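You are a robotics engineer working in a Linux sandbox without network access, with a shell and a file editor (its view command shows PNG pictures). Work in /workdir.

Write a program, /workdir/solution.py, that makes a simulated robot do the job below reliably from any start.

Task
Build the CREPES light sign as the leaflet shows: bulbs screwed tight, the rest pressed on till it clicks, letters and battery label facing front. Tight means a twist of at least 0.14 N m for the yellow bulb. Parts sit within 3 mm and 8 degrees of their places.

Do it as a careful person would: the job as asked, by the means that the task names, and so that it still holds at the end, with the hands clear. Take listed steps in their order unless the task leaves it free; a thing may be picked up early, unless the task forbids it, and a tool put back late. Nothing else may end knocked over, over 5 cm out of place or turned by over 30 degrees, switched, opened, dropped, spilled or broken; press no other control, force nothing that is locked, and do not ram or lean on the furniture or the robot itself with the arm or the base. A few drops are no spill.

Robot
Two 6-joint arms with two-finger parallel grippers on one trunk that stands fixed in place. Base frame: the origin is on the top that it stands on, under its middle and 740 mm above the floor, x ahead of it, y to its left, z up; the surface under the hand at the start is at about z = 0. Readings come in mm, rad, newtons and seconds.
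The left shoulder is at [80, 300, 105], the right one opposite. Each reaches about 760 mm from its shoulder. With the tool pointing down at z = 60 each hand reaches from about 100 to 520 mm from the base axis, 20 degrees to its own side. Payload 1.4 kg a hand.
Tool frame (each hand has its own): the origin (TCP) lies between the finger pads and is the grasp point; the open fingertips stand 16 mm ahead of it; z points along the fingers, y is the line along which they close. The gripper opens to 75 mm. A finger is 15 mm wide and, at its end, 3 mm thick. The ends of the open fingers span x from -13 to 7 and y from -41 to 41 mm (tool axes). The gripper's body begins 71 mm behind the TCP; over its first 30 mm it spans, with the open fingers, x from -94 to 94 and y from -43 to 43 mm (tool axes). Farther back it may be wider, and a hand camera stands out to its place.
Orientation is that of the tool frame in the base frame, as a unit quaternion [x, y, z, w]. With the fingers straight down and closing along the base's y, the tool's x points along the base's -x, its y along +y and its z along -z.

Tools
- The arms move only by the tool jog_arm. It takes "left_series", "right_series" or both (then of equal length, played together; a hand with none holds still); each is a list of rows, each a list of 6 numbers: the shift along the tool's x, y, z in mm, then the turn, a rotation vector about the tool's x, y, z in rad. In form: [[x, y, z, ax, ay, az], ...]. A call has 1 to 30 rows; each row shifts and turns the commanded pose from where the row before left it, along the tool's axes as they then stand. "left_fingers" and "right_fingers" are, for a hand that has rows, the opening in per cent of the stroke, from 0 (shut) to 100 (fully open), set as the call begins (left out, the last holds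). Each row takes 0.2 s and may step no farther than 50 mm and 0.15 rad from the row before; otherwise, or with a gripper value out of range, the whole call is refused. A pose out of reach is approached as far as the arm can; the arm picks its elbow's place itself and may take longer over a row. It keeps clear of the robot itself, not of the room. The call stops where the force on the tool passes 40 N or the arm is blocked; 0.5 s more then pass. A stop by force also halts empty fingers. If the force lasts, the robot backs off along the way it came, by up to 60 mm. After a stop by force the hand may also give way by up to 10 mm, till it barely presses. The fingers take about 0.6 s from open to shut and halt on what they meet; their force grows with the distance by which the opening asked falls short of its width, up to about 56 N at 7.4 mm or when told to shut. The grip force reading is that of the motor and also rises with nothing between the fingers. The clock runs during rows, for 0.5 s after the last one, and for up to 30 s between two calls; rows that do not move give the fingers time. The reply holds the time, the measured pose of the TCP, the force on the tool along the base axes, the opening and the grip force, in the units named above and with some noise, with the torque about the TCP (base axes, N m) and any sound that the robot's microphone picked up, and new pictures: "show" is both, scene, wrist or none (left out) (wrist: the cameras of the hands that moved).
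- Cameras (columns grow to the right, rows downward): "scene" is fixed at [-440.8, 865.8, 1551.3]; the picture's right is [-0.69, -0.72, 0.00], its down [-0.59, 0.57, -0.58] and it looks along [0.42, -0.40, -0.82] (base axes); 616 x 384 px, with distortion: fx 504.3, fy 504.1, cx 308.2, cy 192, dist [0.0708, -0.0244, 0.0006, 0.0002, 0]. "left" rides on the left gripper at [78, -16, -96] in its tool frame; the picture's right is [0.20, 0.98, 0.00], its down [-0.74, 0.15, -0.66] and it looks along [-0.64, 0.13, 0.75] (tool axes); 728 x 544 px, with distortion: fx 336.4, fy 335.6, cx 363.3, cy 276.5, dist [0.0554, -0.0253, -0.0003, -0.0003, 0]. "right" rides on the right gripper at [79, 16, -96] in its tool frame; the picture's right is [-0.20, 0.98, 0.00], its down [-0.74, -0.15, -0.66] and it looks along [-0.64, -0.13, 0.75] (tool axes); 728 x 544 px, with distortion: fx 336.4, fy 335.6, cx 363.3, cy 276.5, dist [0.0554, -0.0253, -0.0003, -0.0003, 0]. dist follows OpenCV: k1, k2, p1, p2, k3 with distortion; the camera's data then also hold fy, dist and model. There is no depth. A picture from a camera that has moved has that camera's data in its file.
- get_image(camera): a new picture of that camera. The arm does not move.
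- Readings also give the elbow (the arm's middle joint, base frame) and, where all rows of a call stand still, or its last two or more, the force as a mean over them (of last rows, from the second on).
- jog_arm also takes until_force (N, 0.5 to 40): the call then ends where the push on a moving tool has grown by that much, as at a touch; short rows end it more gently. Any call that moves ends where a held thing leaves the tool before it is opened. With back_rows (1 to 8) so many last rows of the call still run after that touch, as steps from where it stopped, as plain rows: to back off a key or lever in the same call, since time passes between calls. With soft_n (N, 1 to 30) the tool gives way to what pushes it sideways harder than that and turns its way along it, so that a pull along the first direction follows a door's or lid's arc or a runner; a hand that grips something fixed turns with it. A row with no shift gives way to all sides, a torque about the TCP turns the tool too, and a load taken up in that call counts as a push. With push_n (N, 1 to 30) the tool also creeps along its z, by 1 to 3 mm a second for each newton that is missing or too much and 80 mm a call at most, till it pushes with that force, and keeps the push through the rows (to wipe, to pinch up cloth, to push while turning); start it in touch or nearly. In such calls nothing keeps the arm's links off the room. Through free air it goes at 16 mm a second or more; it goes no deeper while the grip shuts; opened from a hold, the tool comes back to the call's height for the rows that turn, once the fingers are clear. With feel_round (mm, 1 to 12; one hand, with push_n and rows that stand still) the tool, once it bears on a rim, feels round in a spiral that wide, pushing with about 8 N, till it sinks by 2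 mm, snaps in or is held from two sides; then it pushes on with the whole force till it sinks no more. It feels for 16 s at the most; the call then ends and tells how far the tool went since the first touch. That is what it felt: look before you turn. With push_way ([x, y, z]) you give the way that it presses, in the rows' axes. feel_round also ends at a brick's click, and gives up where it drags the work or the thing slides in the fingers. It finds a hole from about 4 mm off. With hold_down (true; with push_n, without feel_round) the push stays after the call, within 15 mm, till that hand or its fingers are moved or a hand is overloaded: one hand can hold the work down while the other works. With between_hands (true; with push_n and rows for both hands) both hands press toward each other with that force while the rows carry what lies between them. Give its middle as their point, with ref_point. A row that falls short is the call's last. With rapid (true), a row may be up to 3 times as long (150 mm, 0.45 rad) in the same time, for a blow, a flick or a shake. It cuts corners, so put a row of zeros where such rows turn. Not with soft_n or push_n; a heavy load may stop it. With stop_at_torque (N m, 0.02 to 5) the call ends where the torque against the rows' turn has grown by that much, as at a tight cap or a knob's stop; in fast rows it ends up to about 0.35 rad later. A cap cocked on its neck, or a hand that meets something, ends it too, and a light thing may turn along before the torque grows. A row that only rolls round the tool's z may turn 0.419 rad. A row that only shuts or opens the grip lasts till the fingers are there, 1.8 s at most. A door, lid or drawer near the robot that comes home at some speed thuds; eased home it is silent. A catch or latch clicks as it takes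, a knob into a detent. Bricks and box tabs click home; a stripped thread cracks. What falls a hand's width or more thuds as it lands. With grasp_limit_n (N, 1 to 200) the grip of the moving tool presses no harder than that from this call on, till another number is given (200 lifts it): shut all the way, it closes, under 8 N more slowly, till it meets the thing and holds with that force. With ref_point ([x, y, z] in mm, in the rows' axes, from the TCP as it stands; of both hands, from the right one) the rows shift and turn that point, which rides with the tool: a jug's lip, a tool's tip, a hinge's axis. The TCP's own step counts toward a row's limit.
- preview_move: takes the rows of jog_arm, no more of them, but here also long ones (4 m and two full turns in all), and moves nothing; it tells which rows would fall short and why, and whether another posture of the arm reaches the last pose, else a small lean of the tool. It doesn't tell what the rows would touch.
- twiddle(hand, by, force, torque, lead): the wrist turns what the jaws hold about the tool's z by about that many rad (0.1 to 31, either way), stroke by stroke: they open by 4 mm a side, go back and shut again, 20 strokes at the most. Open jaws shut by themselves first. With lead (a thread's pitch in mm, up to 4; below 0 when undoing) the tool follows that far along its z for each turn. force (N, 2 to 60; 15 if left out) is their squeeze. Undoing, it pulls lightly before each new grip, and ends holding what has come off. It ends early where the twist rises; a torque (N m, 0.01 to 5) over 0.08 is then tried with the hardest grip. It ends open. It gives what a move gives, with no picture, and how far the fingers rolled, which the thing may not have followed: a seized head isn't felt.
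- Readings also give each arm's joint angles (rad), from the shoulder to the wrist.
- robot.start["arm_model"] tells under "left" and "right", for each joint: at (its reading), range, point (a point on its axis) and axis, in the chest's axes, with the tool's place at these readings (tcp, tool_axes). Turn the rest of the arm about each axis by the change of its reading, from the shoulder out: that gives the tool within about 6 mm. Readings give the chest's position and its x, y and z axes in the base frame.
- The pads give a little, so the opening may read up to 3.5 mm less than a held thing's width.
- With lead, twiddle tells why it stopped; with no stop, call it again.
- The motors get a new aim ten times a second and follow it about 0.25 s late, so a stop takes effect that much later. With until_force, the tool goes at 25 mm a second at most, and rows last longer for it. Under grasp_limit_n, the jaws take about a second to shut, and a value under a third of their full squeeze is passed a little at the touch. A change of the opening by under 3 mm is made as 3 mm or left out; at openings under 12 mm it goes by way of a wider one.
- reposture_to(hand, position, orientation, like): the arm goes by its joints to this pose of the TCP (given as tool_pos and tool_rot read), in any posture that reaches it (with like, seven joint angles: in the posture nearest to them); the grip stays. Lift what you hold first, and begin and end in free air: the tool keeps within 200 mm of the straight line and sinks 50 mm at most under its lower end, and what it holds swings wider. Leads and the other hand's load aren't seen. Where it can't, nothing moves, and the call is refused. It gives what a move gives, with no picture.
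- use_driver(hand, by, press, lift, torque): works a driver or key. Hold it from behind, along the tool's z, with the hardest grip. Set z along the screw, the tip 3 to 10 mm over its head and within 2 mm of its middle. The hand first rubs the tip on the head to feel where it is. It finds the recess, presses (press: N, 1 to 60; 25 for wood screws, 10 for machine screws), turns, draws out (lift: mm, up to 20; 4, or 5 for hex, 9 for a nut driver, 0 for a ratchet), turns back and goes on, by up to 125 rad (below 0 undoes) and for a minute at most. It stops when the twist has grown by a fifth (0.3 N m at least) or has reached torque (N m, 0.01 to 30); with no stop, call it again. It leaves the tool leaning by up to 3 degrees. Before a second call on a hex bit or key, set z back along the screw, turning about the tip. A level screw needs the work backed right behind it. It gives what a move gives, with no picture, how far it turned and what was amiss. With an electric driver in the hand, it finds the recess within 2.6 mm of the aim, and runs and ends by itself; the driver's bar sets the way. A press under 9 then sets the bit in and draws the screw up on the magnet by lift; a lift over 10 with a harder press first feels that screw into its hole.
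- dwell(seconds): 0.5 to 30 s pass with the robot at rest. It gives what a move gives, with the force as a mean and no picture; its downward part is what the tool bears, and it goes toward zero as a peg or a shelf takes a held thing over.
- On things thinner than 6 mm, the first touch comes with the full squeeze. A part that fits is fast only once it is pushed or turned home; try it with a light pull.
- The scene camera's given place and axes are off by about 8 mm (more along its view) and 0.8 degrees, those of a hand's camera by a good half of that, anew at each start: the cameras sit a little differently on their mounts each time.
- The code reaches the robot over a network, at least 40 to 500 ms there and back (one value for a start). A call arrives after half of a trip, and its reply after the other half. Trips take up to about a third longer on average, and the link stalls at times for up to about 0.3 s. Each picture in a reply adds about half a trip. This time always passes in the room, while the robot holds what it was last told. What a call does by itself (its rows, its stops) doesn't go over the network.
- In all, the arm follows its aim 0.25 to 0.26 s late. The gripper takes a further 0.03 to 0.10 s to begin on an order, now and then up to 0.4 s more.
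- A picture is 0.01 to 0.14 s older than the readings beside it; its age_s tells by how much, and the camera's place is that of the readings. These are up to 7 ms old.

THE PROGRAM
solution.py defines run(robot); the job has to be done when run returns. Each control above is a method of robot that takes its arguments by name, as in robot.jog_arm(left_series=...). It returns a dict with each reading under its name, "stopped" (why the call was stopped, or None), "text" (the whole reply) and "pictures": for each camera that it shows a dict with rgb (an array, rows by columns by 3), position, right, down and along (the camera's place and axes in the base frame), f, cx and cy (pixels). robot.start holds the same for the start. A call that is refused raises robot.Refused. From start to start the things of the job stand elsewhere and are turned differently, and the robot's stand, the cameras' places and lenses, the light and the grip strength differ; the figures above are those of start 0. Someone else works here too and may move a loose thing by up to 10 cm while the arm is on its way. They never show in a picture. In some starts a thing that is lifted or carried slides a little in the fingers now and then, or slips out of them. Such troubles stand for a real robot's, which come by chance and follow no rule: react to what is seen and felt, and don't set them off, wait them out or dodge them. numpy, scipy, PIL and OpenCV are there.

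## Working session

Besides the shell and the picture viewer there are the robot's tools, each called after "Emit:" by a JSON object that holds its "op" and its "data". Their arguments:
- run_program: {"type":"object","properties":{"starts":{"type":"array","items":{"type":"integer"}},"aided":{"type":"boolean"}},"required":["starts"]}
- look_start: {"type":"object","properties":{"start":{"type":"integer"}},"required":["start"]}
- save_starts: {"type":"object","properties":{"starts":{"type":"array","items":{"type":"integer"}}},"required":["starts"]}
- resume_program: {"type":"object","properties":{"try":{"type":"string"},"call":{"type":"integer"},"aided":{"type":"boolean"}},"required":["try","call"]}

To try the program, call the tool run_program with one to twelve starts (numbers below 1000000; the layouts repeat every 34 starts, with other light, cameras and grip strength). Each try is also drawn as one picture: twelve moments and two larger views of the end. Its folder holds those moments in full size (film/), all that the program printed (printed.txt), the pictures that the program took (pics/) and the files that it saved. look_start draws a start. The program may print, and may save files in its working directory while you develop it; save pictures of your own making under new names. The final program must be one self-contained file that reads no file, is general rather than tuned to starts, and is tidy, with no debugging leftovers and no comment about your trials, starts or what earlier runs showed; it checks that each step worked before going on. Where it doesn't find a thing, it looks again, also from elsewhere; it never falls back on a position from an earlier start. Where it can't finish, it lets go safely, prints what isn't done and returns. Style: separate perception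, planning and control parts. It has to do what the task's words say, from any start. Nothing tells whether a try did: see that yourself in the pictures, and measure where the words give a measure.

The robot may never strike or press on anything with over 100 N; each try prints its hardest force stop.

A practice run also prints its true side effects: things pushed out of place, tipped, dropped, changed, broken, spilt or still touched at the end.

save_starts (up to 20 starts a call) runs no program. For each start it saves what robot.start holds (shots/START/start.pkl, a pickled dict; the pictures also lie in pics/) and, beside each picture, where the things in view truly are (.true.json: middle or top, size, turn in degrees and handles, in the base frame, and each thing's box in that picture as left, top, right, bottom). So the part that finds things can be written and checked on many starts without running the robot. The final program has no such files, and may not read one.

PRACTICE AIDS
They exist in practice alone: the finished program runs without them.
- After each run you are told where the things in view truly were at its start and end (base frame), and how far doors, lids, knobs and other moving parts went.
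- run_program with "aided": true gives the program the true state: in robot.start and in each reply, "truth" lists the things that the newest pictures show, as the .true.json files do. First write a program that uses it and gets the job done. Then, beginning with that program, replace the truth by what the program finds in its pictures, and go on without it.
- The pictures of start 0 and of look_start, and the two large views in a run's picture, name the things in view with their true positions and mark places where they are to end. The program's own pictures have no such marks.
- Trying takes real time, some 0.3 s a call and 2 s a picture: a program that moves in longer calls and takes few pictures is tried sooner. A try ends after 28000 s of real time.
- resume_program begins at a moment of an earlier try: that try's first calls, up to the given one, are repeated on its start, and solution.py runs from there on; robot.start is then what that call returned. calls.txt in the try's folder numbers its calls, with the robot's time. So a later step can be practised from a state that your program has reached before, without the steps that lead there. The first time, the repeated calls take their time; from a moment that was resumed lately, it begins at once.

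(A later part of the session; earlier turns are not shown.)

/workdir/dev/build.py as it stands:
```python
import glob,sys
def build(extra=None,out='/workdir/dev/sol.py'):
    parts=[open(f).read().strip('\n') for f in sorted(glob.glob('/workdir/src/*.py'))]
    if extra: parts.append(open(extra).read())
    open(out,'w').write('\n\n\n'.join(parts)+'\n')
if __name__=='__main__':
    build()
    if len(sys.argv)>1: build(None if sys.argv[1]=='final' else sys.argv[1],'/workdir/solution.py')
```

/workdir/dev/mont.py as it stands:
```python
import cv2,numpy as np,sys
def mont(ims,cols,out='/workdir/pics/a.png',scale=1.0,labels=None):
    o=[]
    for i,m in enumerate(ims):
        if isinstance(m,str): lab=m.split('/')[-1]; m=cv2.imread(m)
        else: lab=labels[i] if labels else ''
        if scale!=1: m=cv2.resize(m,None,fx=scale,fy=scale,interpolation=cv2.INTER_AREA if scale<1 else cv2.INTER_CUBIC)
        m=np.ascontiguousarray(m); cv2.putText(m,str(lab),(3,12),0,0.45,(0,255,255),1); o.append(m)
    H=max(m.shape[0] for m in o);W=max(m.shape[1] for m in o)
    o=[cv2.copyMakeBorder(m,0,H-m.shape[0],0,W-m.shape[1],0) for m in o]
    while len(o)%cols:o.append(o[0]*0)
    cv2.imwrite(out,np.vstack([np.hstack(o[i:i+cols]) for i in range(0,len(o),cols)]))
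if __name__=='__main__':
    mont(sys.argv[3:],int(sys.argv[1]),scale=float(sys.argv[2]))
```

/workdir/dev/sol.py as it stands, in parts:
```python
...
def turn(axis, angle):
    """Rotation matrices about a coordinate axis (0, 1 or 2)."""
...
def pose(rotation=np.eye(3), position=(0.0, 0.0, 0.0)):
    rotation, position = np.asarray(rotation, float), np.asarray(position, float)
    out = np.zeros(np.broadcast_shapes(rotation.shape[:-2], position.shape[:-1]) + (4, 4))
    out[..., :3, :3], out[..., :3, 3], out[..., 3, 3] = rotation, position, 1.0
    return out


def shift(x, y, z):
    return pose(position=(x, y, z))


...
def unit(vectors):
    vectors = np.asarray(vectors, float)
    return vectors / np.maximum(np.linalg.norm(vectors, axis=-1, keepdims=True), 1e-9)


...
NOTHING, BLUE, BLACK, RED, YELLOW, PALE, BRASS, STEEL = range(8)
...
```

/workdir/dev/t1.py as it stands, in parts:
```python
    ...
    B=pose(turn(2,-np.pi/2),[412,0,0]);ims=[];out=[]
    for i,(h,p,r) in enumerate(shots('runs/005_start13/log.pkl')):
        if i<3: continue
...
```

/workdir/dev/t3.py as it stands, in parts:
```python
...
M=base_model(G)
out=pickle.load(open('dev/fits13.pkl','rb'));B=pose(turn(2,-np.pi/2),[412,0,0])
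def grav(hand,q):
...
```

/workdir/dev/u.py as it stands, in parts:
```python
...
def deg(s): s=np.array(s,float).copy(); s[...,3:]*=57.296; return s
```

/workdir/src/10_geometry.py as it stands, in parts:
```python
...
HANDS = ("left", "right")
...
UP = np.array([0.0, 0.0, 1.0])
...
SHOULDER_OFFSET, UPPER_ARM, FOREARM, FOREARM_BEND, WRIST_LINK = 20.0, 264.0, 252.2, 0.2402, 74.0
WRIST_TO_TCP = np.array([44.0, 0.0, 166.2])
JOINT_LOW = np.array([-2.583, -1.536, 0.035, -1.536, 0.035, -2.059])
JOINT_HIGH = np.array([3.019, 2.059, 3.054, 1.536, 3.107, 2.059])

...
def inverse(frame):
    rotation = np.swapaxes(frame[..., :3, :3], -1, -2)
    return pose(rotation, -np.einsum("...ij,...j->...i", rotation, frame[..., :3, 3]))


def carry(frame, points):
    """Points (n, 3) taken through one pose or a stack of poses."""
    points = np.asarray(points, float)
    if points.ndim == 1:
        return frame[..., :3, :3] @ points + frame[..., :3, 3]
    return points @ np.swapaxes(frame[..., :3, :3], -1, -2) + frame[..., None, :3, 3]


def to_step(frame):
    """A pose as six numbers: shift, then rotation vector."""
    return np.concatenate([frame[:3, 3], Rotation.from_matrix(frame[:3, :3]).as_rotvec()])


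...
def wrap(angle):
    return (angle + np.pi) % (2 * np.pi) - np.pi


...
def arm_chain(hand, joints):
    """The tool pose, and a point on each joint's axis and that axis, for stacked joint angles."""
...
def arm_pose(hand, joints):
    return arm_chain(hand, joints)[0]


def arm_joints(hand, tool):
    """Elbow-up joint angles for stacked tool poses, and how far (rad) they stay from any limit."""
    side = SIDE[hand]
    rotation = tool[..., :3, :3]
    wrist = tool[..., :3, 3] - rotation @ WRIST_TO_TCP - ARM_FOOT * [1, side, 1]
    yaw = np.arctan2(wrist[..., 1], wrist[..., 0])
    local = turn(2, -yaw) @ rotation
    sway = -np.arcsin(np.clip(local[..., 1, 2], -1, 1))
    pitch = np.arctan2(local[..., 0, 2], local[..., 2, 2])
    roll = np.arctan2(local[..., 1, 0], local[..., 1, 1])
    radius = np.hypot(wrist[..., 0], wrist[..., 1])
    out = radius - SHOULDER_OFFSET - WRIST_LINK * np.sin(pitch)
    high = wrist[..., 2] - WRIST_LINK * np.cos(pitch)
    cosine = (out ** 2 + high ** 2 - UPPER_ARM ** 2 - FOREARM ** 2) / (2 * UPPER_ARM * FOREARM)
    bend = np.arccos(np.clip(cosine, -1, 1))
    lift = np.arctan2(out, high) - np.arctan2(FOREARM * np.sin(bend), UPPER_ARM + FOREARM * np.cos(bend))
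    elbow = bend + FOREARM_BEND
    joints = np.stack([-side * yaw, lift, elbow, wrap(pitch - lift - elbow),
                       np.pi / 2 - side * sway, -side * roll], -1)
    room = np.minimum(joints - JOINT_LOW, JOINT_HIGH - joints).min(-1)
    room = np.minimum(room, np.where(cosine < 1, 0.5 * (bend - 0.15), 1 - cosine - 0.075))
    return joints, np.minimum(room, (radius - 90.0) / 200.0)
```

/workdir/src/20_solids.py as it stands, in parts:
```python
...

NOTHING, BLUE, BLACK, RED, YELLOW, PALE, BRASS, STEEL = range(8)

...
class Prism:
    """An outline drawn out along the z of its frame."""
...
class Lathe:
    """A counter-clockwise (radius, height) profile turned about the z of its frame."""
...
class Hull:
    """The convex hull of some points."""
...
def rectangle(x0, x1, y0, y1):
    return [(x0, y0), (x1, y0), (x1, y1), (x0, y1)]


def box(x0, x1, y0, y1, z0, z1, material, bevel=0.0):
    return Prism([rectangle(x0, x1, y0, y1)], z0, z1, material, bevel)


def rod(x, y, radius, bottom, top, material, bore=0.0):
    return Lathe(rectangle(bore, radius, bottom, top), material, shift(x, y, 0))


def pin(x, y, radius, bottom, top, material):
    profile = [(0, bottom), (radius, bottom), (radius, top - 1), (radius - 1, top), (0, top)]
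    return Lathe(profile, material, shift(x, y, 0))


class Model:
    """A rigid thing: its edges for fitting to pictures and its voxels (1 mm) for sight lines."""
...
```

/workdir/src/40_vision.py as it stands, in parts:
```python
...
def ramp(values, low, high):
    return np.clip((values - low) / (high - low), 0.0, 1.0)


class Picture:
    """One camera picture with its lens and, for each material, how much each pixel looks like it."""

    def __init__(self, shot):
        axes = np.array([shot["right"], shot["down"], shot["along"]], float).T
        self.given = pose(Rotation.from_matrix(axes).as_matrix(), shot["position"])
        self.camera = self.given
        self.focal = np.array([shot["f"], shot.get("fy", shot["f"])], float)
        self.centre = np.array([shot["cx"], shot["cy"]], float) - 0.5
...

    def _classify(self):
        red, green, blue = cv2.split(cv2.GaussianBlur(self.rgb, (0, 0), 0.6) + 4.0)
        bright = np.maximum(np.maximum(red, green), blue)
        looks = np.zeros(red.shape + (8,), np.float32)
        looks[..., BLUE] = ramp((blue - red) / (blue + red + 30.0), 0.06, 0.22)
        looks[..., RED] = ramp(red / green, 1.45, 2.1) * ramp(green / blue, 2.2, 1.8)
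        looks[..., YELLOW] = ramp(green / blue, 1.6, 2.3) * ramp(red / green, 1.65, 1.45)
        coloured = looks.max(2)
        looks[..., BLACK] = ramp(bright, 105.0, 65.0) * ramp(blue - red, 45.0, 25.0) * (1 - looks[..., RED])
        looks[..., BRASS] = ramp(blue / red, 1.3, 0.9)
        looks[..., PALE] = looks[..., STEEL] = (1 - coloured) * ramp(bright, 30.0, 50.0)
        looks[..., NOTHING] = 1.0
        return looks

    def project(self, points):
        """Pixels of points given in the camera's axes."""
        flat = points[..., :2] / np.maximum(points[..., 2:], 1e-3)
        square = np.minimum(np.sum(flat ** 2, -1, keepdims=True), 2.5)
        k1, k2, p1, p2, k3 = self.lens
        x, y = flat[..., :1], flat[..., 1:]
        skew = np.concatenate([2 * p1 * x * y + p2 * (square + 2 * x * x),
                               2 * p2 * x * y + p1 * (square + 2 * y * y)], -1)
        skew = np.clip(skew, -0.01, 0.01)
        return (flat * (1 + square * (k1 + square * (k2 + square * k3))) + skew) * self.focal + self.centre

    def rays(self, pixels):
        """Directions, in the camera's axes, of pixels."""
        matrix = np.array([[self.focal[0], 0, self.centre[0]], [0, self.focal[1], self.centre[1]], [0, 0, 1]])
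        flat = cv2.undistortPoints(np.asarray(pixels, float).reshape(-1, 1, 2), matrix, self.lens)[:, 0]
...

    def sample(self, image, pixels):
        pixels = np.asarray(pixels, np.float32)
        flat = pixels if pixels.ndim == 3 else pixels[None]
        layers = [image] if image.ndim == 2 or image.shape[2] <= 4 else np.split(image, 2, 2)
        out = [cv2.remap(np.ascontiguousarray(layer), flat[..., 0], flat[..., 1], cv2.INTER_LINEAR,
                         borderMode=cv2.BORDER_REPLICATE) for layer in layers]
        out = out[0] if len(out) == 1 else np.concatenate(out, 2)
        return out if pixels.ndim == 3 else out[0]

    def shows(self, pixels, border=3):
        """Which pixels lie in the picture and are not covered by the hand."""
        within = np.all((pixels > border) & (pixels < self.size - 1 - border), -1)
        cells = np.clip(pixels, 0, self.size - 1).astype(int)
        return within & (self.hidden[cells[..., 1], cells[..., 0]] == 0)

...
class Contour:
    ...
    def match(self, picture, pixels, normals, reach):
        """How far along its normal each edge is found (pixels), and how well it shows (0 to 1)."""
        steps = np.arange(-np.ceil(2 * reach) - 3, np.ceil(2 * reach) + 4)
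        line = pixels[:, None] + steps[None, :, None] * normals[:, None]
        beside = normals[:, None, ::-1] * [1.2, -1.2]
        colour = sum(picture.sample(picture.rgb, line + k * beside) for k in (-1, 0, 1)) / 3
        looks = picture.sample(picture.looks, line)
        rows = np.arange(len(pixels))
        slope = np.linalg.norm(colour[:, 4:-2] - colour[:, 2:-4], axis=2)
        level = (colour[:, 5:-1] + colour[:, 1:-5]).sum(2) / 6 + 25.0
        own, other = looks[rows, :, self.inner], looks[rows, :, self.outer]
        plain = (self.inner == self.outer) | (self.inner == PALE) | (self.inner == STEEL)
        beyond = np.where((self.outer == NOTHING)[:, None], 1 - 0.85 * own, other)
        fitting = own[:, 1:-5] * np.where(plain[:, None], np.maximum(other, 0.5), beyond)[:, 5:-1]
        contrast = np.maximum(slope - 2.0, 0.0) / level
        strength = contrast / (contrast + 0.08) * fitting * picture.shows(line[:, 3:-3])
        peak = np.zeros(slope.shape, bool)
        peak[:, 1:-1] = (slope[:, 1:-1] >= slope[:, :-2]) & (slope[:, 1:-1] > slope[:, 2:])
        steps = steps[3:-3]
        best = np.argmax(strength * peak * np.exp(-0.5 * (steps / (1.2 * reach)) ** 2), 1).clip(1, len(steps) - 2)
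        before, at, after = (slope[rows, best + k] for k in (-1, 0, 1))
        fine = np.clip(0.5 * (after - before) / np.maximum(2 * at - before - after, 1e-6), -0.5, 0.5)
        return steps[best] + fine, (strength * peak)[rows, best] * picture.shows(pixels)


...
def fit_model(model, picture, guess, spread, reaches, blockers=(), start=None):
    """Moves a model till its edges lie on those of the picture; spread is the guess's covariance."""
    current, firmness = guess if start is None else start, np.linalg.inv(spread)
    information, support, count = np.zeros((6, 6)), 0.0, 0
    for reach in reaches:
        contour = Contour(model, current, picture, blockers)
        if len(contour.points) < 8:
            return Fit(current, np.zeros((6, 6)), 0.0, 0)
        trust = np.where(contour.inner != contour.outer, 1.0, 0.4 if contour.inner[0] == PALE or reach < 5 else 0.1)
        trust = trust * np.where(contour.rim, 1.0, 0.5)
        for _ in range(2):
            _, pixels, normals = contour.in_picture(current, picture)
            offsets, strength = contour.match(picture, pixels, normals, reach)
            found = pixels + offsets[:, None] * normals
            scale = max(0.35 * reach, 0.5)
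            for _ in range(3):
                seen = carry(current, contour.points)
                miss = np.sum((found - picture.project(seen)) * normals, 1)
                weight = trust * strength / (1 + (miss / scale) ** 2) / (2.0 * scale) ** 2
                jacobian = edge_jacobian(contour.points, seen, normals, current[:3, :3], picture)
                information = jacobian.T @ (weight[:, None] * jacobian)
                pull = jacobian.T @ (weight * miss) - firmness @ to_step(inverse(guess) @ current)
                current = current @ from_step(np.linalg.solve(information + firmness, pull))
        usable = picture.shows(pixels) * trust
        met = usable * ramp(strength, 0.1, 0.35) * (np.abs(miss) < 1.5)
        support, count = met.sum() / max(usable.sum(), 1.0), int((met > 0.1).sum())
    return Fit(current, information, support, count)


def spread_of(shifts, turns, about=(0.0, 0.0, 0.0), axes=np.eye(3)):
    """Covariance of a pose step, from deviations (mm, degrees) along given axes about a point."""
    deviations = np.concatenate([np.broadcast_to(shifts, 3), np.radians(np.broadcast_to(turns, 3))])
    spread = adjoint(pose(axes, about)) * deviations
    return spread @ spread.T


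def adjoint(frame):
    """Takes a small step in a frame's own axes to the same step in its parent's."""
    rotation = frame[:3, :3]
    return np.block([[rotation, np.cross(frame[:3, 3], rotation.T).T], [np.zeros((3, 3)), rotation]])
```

View /workdir/pics/a.png

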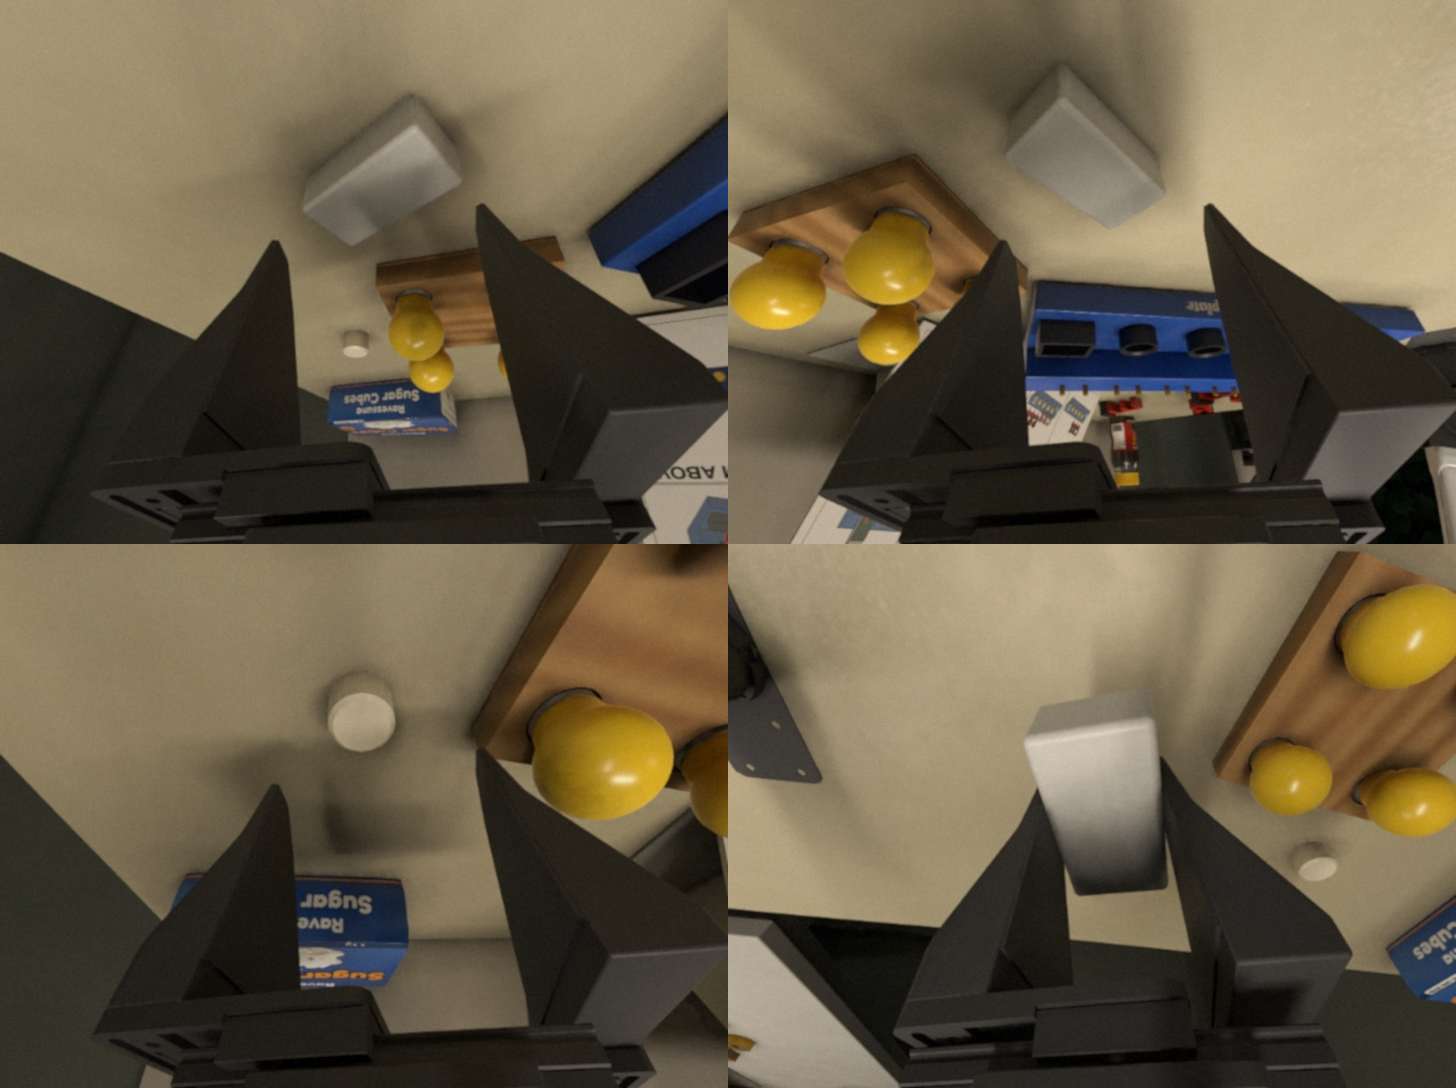

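```bash
cd /workdir; cat > src/30_parts.py <<'EOF'
# ----------------------------------------------------------------------------------------------
# The kit: shapes of its parts (origin under the middle, x to the reader's right, y to the back)
# ----------------------------------------------------------------------------------------------

WORD = "CREPES"
FRONT_ROW, BACK_ROW, LOW_STEP, HIGH_STEP = -40.0, 45.0, 30.5, 62.0
SOCKETS, SHAFT, HOLDER = (-108.0, -36.0, 36.0, 108.0), -175.3, 179.0
LETTER_PLACES = 62.0 * (np.arange(6) - 2.5)
SOCKET_RIM, SHAFT_TOP, HOLDER_RIM, PEG_TOP = 49.4, 46.0, 52.6, 73.0
GLOBE_CENTRE, GLOBE_RADIUS = 46.5, 19.5


def arc(x, y, rx, ry, first, last, count):
    angles = np.radians(np.linspace(first, last, count))
    return np.c_[x + rx * np.cos(angles), y + ry * np.sin(angles)]


def pen_stroke(path, width):
    aside = unit(np.gradient(path, axis=0, edge_order=2))[:, ::-1] * [1, -1] * width / 2
    return np.vstack([path + aside, (path - aside)[::-1]])


def glyph(letter):
    """The loops of a letter's red face, as (x, z) seen from the front."""
    stem = [(-23, 87), (-23, 17), (-11, 17), (-11, 44)]
    eye = np.vstack([[(-11, 75)], arc(1.6, 65.5, 9.5, 9.5, 90, -90, 9), [(-11, 56)]])
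    return {
        "C": [pen_stroke(np.vstack([arc(0.9, 63, 18, 18, 42.5, 180, 10), arc(0.9, 40, 18, 18, 180, 317.5, 10)]), 12)],
        "E": [[(-22.4, 17), (22.4, 17), (22.4, 28.7), (-10.8, 28.7), (-10.8, 46.2), (16.2, 46.2), (16.2, 57.8),
               (-10.8, 57.8), (-10.8, 75.4), (22.4, 75.4), (22.4, 87), (-22.4, 87)]],
        "P": [np.vstack([stem, arc(1.6, 65.5, 21.5, 21.5, -90, 90, 13)]), eye],
        "R": [np.vstack([stem, [(-3.8, 44), (9, 17), (22.3, 17)], arc(1.6, 65.5, 21.5, 21.5, -70, 90, 12)]), eye],
        "S": [pen_stroke(np.vstack([arc(0, 66.3, 16.7, 14.7, 32.5, 245.5, 15),
                                    arc(0, 36.9, 16.7, 14.7, 65.5, -147.5, 15)]), 12)],
    }[letter]


def letter_model(letter):
    face = Prism(glyph(letter), -10, 10, RED, frame=pose(turn(0, np.pi / 2)))
    return Model([box(-25, 25, -15, 15, 0, 17, BLACK, 0.6), face], 2.5)


def bulb_model():
    globe = arc(0, GLOBE_CENTRE, GLOBE_RADIUS, GLOBE_RADIUS, -39, 89.9, 13) * [1, 1]
    globe[-1, 0] = 0.0
    return Model([Lathe([(0, 0), (6.7, 0), (12.95, 5.8), (12.95, 21.2), (0, 21.2)], STEEL),
                  Lathe(np.vstack([[(0, 21.2), (12.5, 21.2), (13.9, 29)], globe]), YELLOW)], 2.0)


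def knob_model():
    return Model([Lathe([(0, 0), (14, 0), (14, 19.5), (12.5, 21), (0, 21)], CREAM)], 1.8)


def battery_model():
    return Model([box(-20, 20, -14, 14, 0, 75, GREY, 2.0)], 2.5)


def base_model():
    ring = [(13.5, LOW_STEP), (18.5, LOW_STEP), (18.5, SOCKET_RIM), (15.1, SOCKET_RIM), (13.5, SOCKET_RIM - 1.5)]
    holder = [rectangle(-24.3, 24.3, -18.4, 18.4), rectangle(-20.4, 20.4, -14.3, 14.3)[::-1]]
    solids = [box(-210, 210, -74.9, 74.9, 0, LOW_STEP, BLUE, 1.5),
              box(-210, 210, 15, 74.9, LOW_STEP - 4, HIGH_STEP, BLUE, 1.5),
              Prism(holder, LOW_STEP, HOLDER_RIM, BLACK, 0.3, shift(HOLDER, FRONT_ROW, 0)),
              rod(SHAFT, FRONT_ROW, 6.8, LOW_STEP, 33.5, STEEL), pin(SHAFT, FRONT_ROW, 2.9, 33.5, SHAFT_TOP, STEEL)]
    solids += [Lathe(ring, BLACK, shift(x, FRONT_ROW, 0)) for x in SOCKETS]
    solids += [rod(x, FRONT_ROW, 4, LOW_STEP - 1, 31, BRASS) for x in SOCKETS]
    solids += [pin(x + dx, BACK_ROW, 2.65, HIGH_STEP, PEG_TOP, BRASS) for x in LETTER_PLACES for dx in (-13, 13)]
    return Model(solids, 4.0)


# Sections of a finger in the tool frame: z, front x, back x, inner face, outer face at front and at back.
FINGER = [(16.2, 6.7, -5.5, 0.0, 2.8, 2.8), (-12.2, 8.3, -26.6, 0.0, 6.6, 2.5), (-54.6, 9.4, -65.8, 3.0, 23.2, 8.0)]
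FINGER_ROOT = (-66.0, 10.0, -100.0, 0.0, 23.0, 12.0)
STROKE = 75.0


def finger_rings(sections, side):
    return np.array([[(front, side * inner, z), (front, side * thick, z), (back, side * thin, z),
                      (back, side * inner, z)] for z, front, back, inner, thick, thin in sections])


def fingers_model(sides, gap):
    rings = [finger_rings(FINGER, side) + [0, side * gap / 2, 0] for side in sides]
    model = Model([Hull(ring[k:k + 2].reshape(-1, 3), BLACK) for ring in rings for k in (0, 1)], 2.0)
    model.sharp[:] = False
    return model
EOF
sed -i 's/^NOTHING, BLUE, BLACK, RED, YELLOW, PALE, BRASS, STEEL = range(8)/NOTHING, BLUE, BLACK, RED, YELLOW, GREY, CREAM, BRASS, STEEL, TABLE = range(10)/' src/20_solids.py
sed -i 's/ \* \[1, 1\]$//' src/30_parts.py
cat > dev/c1.py <<'EOF'
import cv2,numpy as np,glob,sys
sys.path.insert(0,'/workdir/dev')
from mont import mont
ims=[]
for f in ['runs/006_start10/pics/048_right.png','runs/006_start10/pics/041_right.png','shots/5/pics/*right.png','shots/20/pics/*right.png']:
    im=cv2.GaussianBlur(cv2.imread(glob.glob(f)[0]).astype(np.float32),(0,0),1.5)+2
    b,g,r=cv2.split(im); u=np.log(b/g); v=np.log(r/g)
    m=(u>-.45)&(u<-.15)&(v>0)&(v<.2)&(g>70); u0,v0=np.median(u[m]),np.median(v[m]); print(u0,v0,np.percentile(u[m],[5,25,75,95]))
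    ims.append(np.uint8(np.clip(np.dstack([128+600*(u-u0),128+0*u,128+900*(v-v0)]),0,255)))
mont(ims,2,scale=.8)
EOF
python3 dev/c1.py
```

```text
-0.27161622 0.10987332 [-0.2895317  -0.27826348 -0.26440468 -0.22034234]
-0.26305133 0.10001337 [-0.28522129 -0.27197307 -0.25236774 -0.21161493]
-0.2653017 0.11971221 [-0.27969674 -0.27249487 -0.24602285 -0.22037467]
-0.2737498 0.10843042 [-0.29010325 -0.28147568 -0.25986867 -0.23429046]
```

View /workdir/pics/a.png

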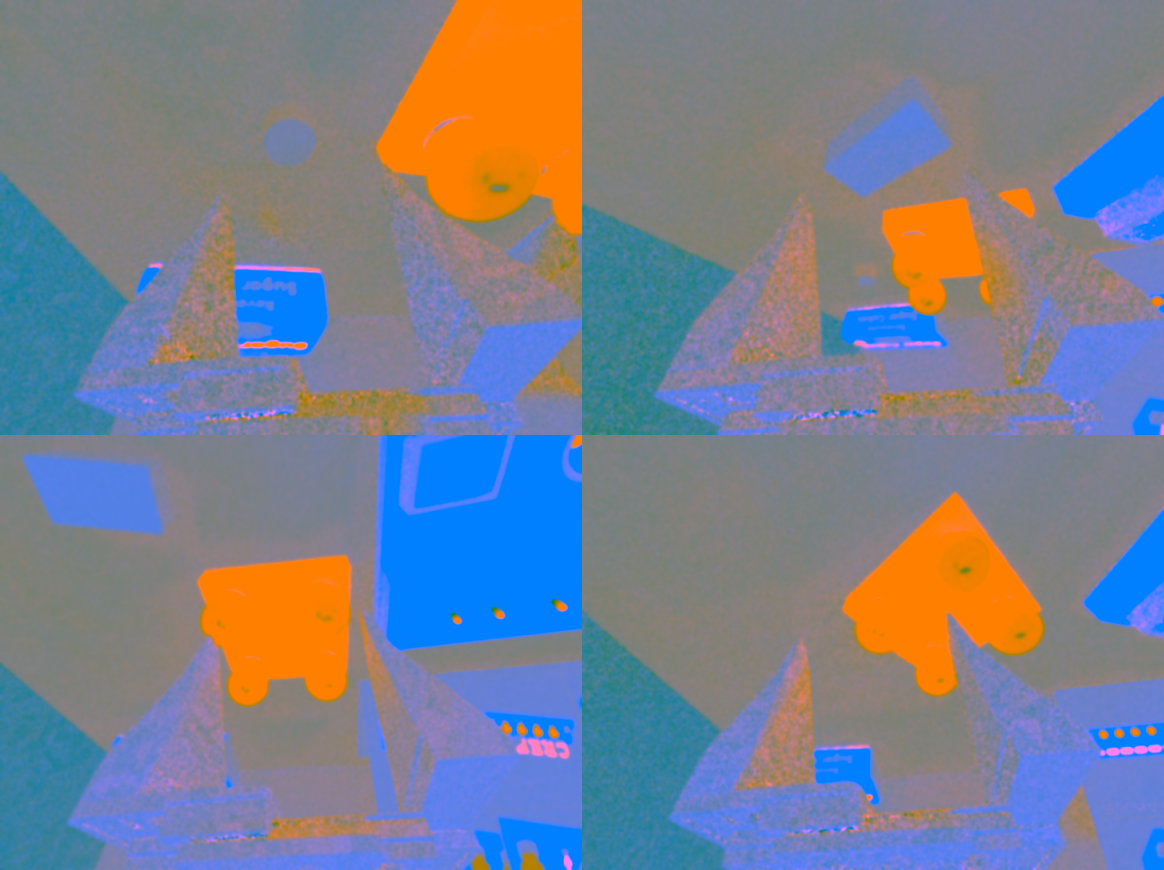

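```bash
cd /workdir; python3 - <<'EOF'
import re
s=open('src/40_vision.py').read()
a=s.index('    def _classify(self):'); b=s.index('    def project(self')
s=s[:a]+'''    def _classify(self):
        red, green, blue = cv2.split(cv2.GaussianBlur(self.rgb, (0, 0), 0.6) + 4.0)
        bright = np.maximum(np.maximum(red, green), blue)
        looks = np.zeros((TABLE + 1,) + red.shape, np.float32)
        looks[NOTHING] = 1.0
        looks[BLUE] = ramp((blue - red) / (blue + red + 30.0), 0.06, 0.22)
        looks[RED] = ramp(red / green, 1.45, 2.1) * ramp(green / blue, 2.2, 1.8)
        looks[YELLOW] = ramp(green / blue, 1.6, 2.3) * ramp(red / green, 1.55, 1.42)
        looks[BLACK] = ramp(bright, 105.0, 65.0) * ramp(blue - red, 45.0, 25.0) * (1 - looks[RED])
        looks[BRASS] = ramp(blue / red, 1.3, 0.9)
        looks[STEEL] = (1 - looks[[BLUE, RED, YELLOW]].max(0)) * ramp(bright, 30.0, 50.0)
        cool, warm = (cv2.GaussianBlur(np.log(channel / green), (0, 0), 1.0) for channel in (blue, red))
        beige = (cool > -0.42) & (cool < -0.19) & (warm > 0.0) & (warm < 0.22) & (green > 60.0)
        cool, warm = (tint - (commonest(tint[beige]) if beige.sum() > 500 else usual)
                      for tint, usual in ((cool, -0.27), (warm, 0.11)))
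        neutral = ramp(np.abs(warm + 0.01), 0.10, 0.07) * ramp(green, 45.0, 65.0)
        looks[GREY] = neutral * ramp(cool, 0.06, 0.11) * ramp(cool, 0.36, 0.28)
        looks[CREAM] = neutral * ramp(cool, 0.03, 0.06) * ramp(cool, 0.19, 0.14)
        looks[TABLE] = ramp(np.abs(warm), 0.07, 0.05) * ramp(cool, 0.045, 0.03) * ramp(cool, -0.16, -0.12)
        looks[TABLE] *= ramp(green, 40.0, 55.0)
        return np.uint8(255 * looks)

    def look_of(self, materials, pixels):
        """How much (0 to 1) each pixel looks like the material given for it."""
        cells = np.clip(np.round(pixels), 0, self.size - 1).astype(int)
        return self.looks[materials, cells[..., 1], cells[..., 0]] / 255.0

'''+s[b:]
s=s.replace('''class Picture:''','''def commonest(values):
    counts, borders = np.histogram(values, 60)
    peak = np.argmax(ndimage.uniform_filter1d(counts, 5))
    return (borders[peak] + borders[peak + 1]) / 2


class Picture:''')
a=s.index('    def sample(self'); b=s.index('    def shows(self')
s=s[:a]+'''    def colours(self, pixels):
        pixels = np.asarray(pixels, np.float32)
        return cv2.remap(self.rgb, pixels[..., 0], pixels[..., 1], cv2.INTER_LINEAR, borderMode=cv2.BORDER_REPLICATE)

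'''+s[b:]
s=s.replace("sum(picture.sample(picture.rgb, line + k * beside)","sum(picture.colours(line + k * beside)")
s=s.replace("        looks = picture.sample(picture.looks, line)\n","")
s=s.replace('''        own, other = looks[rows, :, self.inner], looks[rows, :, self.outer]
        plain = (self.inner == self.outer) | (self.inner == PALE) | (self.inner == STEEL)
''','''        inner, outer = (np.where(np.isin(side, (GREY, CREAM)), STEEL, side) for side in (self.inner, self.outer))
        own, other = picture.look_of(inner[:, None], line), picture.look_of(outer[:, None], line)
        plain = (inner == outer) | (inner == STEEL)
''')
s=s.replace('''        trust = np.where(contour.inner != contour.outer, 1.0, 0.4 if contour.inner[0] == PALE or reach < 5 else 0.1)
        trust = trust * np.where(contour.rim, 1.0, 0.5)
''','''        trust = np.where(contour.inner != contour.outer, 1.0, 0.4 if reach < 5 else 0.1)
        trust = np.where(np.isin(contour.inner, (GREY, CREAM)), 1.0, trust * np.where(contour.rim, 1.0, 0.5))
''')
open('src/40_vision.py','w').write(s)
EOF
cat > src/45_calibration.py <<'EOF'
# ----------------------------------------------------------------------------------------------
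# Perception: where the tools and cameras truly are
# ----------------------------------------------------------------------------------------------


def steps_of(frames):
    """to_step for a stack of poses."""
    turns = Rotation.from_matrix(frames[..., :3, :3].reshape(-1, 3, 3)).as_rotvec()
    return np.concatenate([frames[..., :3, 3], turns.reshape(frames.shape[:-2] + (3,))], -1)


def on_table(x, y, yaw):
    x, y = np.broadcast_arrays(x, y)
    return pose(turn(2, yaw), np.stack([x, y, np.zeros(x.shape)], -1))


def heading(frame):
    return np.arctan2(frame[..., 1, 0], frame[..., 0, 0])


def gravity_load(hand, joints):
    """A rough figure for the torque (N m) that the arm's own weight puts on each joint."""
    tool, points, axes = arm_chain(hand, joints)
    masses = [((points[..., 1, :] + points[..., 2, :]) / 2, 1.3, 2), ((points[..., 2, :] + points[..., 3, :]) / 2, 1.0, 3),
              (points[..., 3, :], 0.4, 4), (points[..., 4, :], 0.4, 5), (carry(tool, [-44.0, 0.0, -90.0]), 0.8, 6)]
    return sum(np.sum(np.cross(place[..., None, :] - points, -9.81e-3 * mass * UP) * axes, -1) * (np.arange(6) < borne_by)
               for place, mass, borne_by in masses)


@dataclass
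class Sighting:
    """A thing's measured pose from one hand; expected is None for the sign's base."""
    hand: str
    joints: np.ndarray
    from_tool: np.ndarray
    whiten: np.ndarray
    expected: np.ndarray


class Calibration:
    """Each joint's offset, gain and sag, and the place of the sign's base, fitted to all sightings."""

    USUAL_POSTURE = np.array([0.0, 0.5, 1.4, 1.1, np.pi / 2, 0.0])
    DEVIATIONS = np.concatenate([np.tile(np.repeat([0.05, 0.008, 0.003], 6), 2), [500.0, 500.0, 2.0]])

    def __init__(self):
        self.values = np.zeros(len(self.DEVIATIONS))
        self.spread = np.diag(self.DEVIATIONS ** 2)
        self.sightings = []

    @property
    def base(self):
        return on_table(*self.values[-3:])

    def error(self, hand, joints, values=None):
        """What has to be added to joint readings."""
        values = self.values if values is None else values
        offset, gain, sag = np.split(values[..., 18 * HANDS.index(hand):][..., :18], 3, -1)
        return offset + gain * (joints - self.USUAL_POSTURE) + sag * gravity_load(hand, joints)

    def true_joints(self, hand, joints):
        return joints + self.error(hand, joints)

    def true_tool(self, hand, joints):
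        return arm_pose(hand, self.true_joints(hand, joints))

    def read_joints(self, hand, tool):
        """The readings at which the tool truly has these poses."""
        true = arm_joints(hand, tool)
        return true - self.error(hand, true - self.error(hand, true))

    def doubt(self, hand, joints):
        """Covariance of the true tool pose, as a step in its own axes."""
        trials = self.values + np.diag(self.DEVIATIONS) * 1e-3
        moved = arm_pose(hand, joints + self.error(hand, joints, trials))
        jacobian = steps_of(inverse(self.true_tool(hand, joints)) @ moved).T / (self.DEVIATIONS * 1e-3)
        return jacobian @ self.spread @ jacobian.T + spread_of(1.5, 0.25)

    def learn(self, hand, joints, mount, fit, expected=None):
        """Takes in a fit of the base, or of a loose thing whose height and tilt are as expected."""
        from_tool = mount @ fit.seen_from
        lever = adjoint(inverse(from_tool))
        spread = np.linalg.inv(fit.information + np.linalg.inv(spread_of(300, 60))) + lever @ spread_of(1.0, 0.2) @ lever.T
        if expected is not None:
            spread += spread_of([300, 300, 0.5], [0.3, 0.3, 60], axes=expected[:3, :3].T)
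        elif not any(sighting.expected is None for sighting in self.sightings):
            first = self.true_tool(hand, joints) @ from_tool
            self.values[-3:] = *first[:2, 3], heading(first)
        self.sightings.append(Sighting(hand, joints, from_tool, np.linalg.inv(np.linalg.cholesky(spread)), expected))
        for _ in range(6):
            if self._improve() < 0.01:
                break

    def _misses(self, trials):
        """The whitened misses (trial, sighting, 6) for a stack of trial values."""
        base, misses = on_table(*trials[:, -3:].T)[:, None], []
        for hand in HANDS:
            own = [sighting for sighting in self.sightings if sighting.hand == hand]
            if own:
                joints, from_tool, whiten = (np.array([getattr(sighting, name) for sighting in own])
                                             for name in ("joints", "from_tool", "whiten"))
                expected = np.stack([base[:, 0] if s.expected is None else np.broadcast_to(s.expected, base[:, 0].shape)
                                     for s in own], 1)
                seen = arm_pose(hand, joints + self.error(hand, joints, trials[:, None])) @ from_tool
                misses.append(np.einsum("sij,tsj->tsi", whiten, steps_of(inverse(expected) @ seen)))
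        return np.concatenate(misses, 1)

    def _improve(self):
        """One robust Gauss-Newton step; returns its size."""
        count = len(self.values)
        misses = self._misses(self.values + np.vstack([np.zeros(count), np.diag(self.DEVIATIONS) * 1e-4]))
        slopes = ((misses[1:] - misses[0]) / 1e-4).reshape(count, -1)
        sizes = np.sum(misses[0] ** 2, 1)
        weights = np.repeat(1 / (1 + sizes / max(16.0, 3 * np.median(sizes))), 6)
        pull = self.values / self.DEVIATIONS * (np.arange(count) < count - 3)
        spread = np.linalg.inv((slopes * weights) @ slopes.T + np.eye(count))
        step = -spread @ (slopes @ (weights * misses[0].ravel()) + pull)
        self.values += step * self.DEVIATIONS
        self.spread = spread * np.outer(self.DEVIATIONS, self.DEVIATIONS)
        return np.abs(step).max()
EOF
python3 - <<'EOF'
s=open('/workdir/src/10_geometry.py').read()
s=s.replace('''"""Elbow-up joint angles for stacked tool poses, and how far (rad) they stay from any limit."""''','''"""Elbow-up joint angles for stacked tool poses; beyond reach the elbow bends the wrong way."""''')
s=s.replace('''    radius = np.hypot(wrist[..., 0], wrist[..., 1])
    out = radius - SHOULDER_OFFSET''','''    out = np.hypot(wrist[..., 0], wrist[..., 1]) - SHOULDER_OFFSET''')
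s=s.replace("    bend = np.arccos(np.clip(cosine, -1, 1))\n","    bend = np.arccos(np.clip(cosine, -1, 1)) - np.clip(cosine - 1, 0, 1)\n")
a=s.index("    joints = np.stack([-side * yaw, lift")
s=s[:a]+'''    return np.stack([-side * yaw, lift, elbow, wrap(pitch - lift - elbow), np.pi / 2 - side * sway, -side * roll], -1)


def joint_room(joints):
    """How far (rad) stacked joint angles stay from their limits."""
    return np.minimum(joints - JOINT_LOW, JOINT_HIGH - joints).min(-1)
'''
s=s.replace('''JOINT_LOW = np.array([-2.583, -1.536, 0.035, -1.536, 0.035, -2.059])
JOINT_HIGH = np.array([3.019, 2.059, 3.054, 1.536, 3.107, 2.059])''','''# The joints' ranges, narrowed to keep off the stretched elbow, the wrist's singularity and the trunk.
JOINT_LOW = np.array([-1.9, -0.9, 0.42, -1.536, 0.35, -2.059])
JOINT_HIGH = np.array([1.9, 2.059, 2.8, 1.536, 2.79, 2.059])''')
open('/workdir/src/10_geometry.py','w').write(s)
EOF
cat > dev/c2.py <<'EOF'
from u import *
M=base_model();F=fingers_model((-1,1),75)
out=pickle.load(open('dev/fits13.pkl','rb'))
d=pickle.load(open('shots/13/start.pkl','rb'));X={}
L=pickle.load(open('runs/005_start13/log.pkl','rb'));d=L[0][2]
for h in HANDS:
    P=Picture(d['pictures'][h]);P.hidden[440:]=1;g=inverse(P.given)@tool(d,h)
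    f=fit_model(F,P,g,spread_of(4,.3,inverse(g)[:3,3]),[16,10,6,3,1.5]);X[h]=inverse(f.seen_from);print(h,f.support,deg(to_step(g@X[h])));X[h+'0']=inverse(g)
O=[]
for h,p,r,f in out:
    P=Picture(p);P.hidden[330:]=1
    f=fit_model(M,P,f.seen_from,spread_of(10,5),[12,8,4,2,1.5])
    if f.support>0.55: O.append((h,arm_joints(h,P.given@inverse(X[h+'0'])),f))
pickle.dump((O,X),open('dev/obs13.pkl','wb'))
for dev in [(0.05,1e-5,1e-5),(0.05,.008,1e-5),(0.05,1e-5,.003),(0.05,.008,.003),(0.05,.02,.01)]:
    Calibration.DEVIATIONS=np.r_[np.tile(np.repeat(dev,6),2),500,500,2];C=Calibration();E=[];t=time.time()
    idx=np.random.default_rng(0).permutation(len(O))
    for k in idx:
        h,q,f=O[k]
        E.append(deg(to_step(inverse(C.true_tool(h,q))@C.base@inverse(X[h]@f.seen_from))))
        C.learn(h,q,X[h],f)
    print(dev,np.sqrt(np.mean(np.array(E[14:])**2,0)),np.median(np.abs(E[14:]),0),C.values[-3:],time.time()-t)
    print(C.values[:36].reshape(6,6)*57.3)
EOF
python3 dev/c2.py
```

```text
left 0.7212183954795514 [ 0.94  1.12  5.85 -0.14 -0.05  0.01]
right 0.7816065685022251 [ 1.11 -3.37  4.42 -0.09  0.01  0.29]
(0.05, 1e-05, 1e-05) [0.81 1.32 0.87 0.38 0.19 0.18] [0.4  0.96 0.4  0.12 0.12 0.09] [410.22 -11.39  -1.59] 0.19849419593811035
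[[ 2.16  0.82 -1.51 -0.41  0.93  0.1 ]
 [-0.    0.   -0.   -0.    0.    0.  ]
 [ 0.    0.    0.   -0.   -0.    0.  ]
 [-0.9   1.11 -1.22  3.25  2.09 -1.46]
 [-0.   -0.    0.   -0.   -0.   -0.  ]
 [ 0.   -0.    0.    0.    0.    0.  ]]
(0.05, 0.008, 1e-05) [0.68 1.21 0.9  0.34 0.18 0.19] [0.38 0.73 0.57 0.09 0.1  0.11] [409.67  -8.05  -1.59] 0.24342989921569824
[[ 1.92  0.29 -0.59 -0.64  0.96  0.18]
 [-0.05  0.9   0.21 -0.04  0.03  0.04]
 [ 0.    0.    0.    0.   -0.    0.  ]
 [-0.16  1.54 -1.83  3.46  2.15 -1.43]
 [-0.51 -0.07  0.22 -0.06 -0.55  0.02]
 [ 0.   -0.    0.    0.    0.    0.  ]]
(0.05, 1e-05, 0.003) [0.75 1.37 0.92 0.33 0.22 0.18] [0.42 0.93 0.59 0.1  0.11 0.1 ] [408.41  -8.27  -1.59] 0.23560452461242676
[[ 2.05 -1.16 -0.88 -0.73  1.    0.44]
 [-0.    0.    0.   -0.    0.    0.  ]
 [ 0.    0.13  0.11 -0.01 -0.    0.  ]
 [-0.45  1.5  -1.62  3.3   2.09 -1.46]
 [-0.   -0.    0.   -0.   -0.   -0.  ]
 [ 0.   -0.03  0.03  0.05  0.16  0.  ]]
(0.05, 0.008, 0.003) [0.64 1.21 0.92 0.33 0.19 0.19] [0.41 0.72 0.65 0.09 0.1  0.11] [409.21  -7.51  -1.59] 0.2557053565979004
[[ 1.91 -1.24 -0.72 -0.72  0.98  0.27]
 [-0.04  0.17  0.38  0.11  0.01  0.04]
 [ 0.    0.15  0.07 -0.01  0.    0.  ]
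 [-0.07  1.59 -1.85  3.45  2.14 -1.44]
 [-0.5  -0.05  0.2  -0.05 -0.52  0.02]
 [ 0.   -0.01  0.    0.02  0.04  0.  ]]
(0.05, 0.02, 0.01) [0.62 1.19 0.95 0.33 0.19 0.2 ] [0.42 0.72 0.56 0.08 0.09 0.11] [409.35  -7.44  -1.59] 0.2493138313293457
[[ 1.89 -1.26 -1.91 -0.82  0.98  0.24]
 [-0.05  0.34  0.59  0.61  0.02  0.05]
 [ 0.    0.16  0.29  0.04  0.01  0.  ]
 [-0.    1.37 -1.71  3.41  2.16 -1.43]
 [-0.6  -0.18  0.33  0.1  -0.62  0.03]
 [ 0.    0.02 -0.03  0.13  0.09  0.  ]]
```

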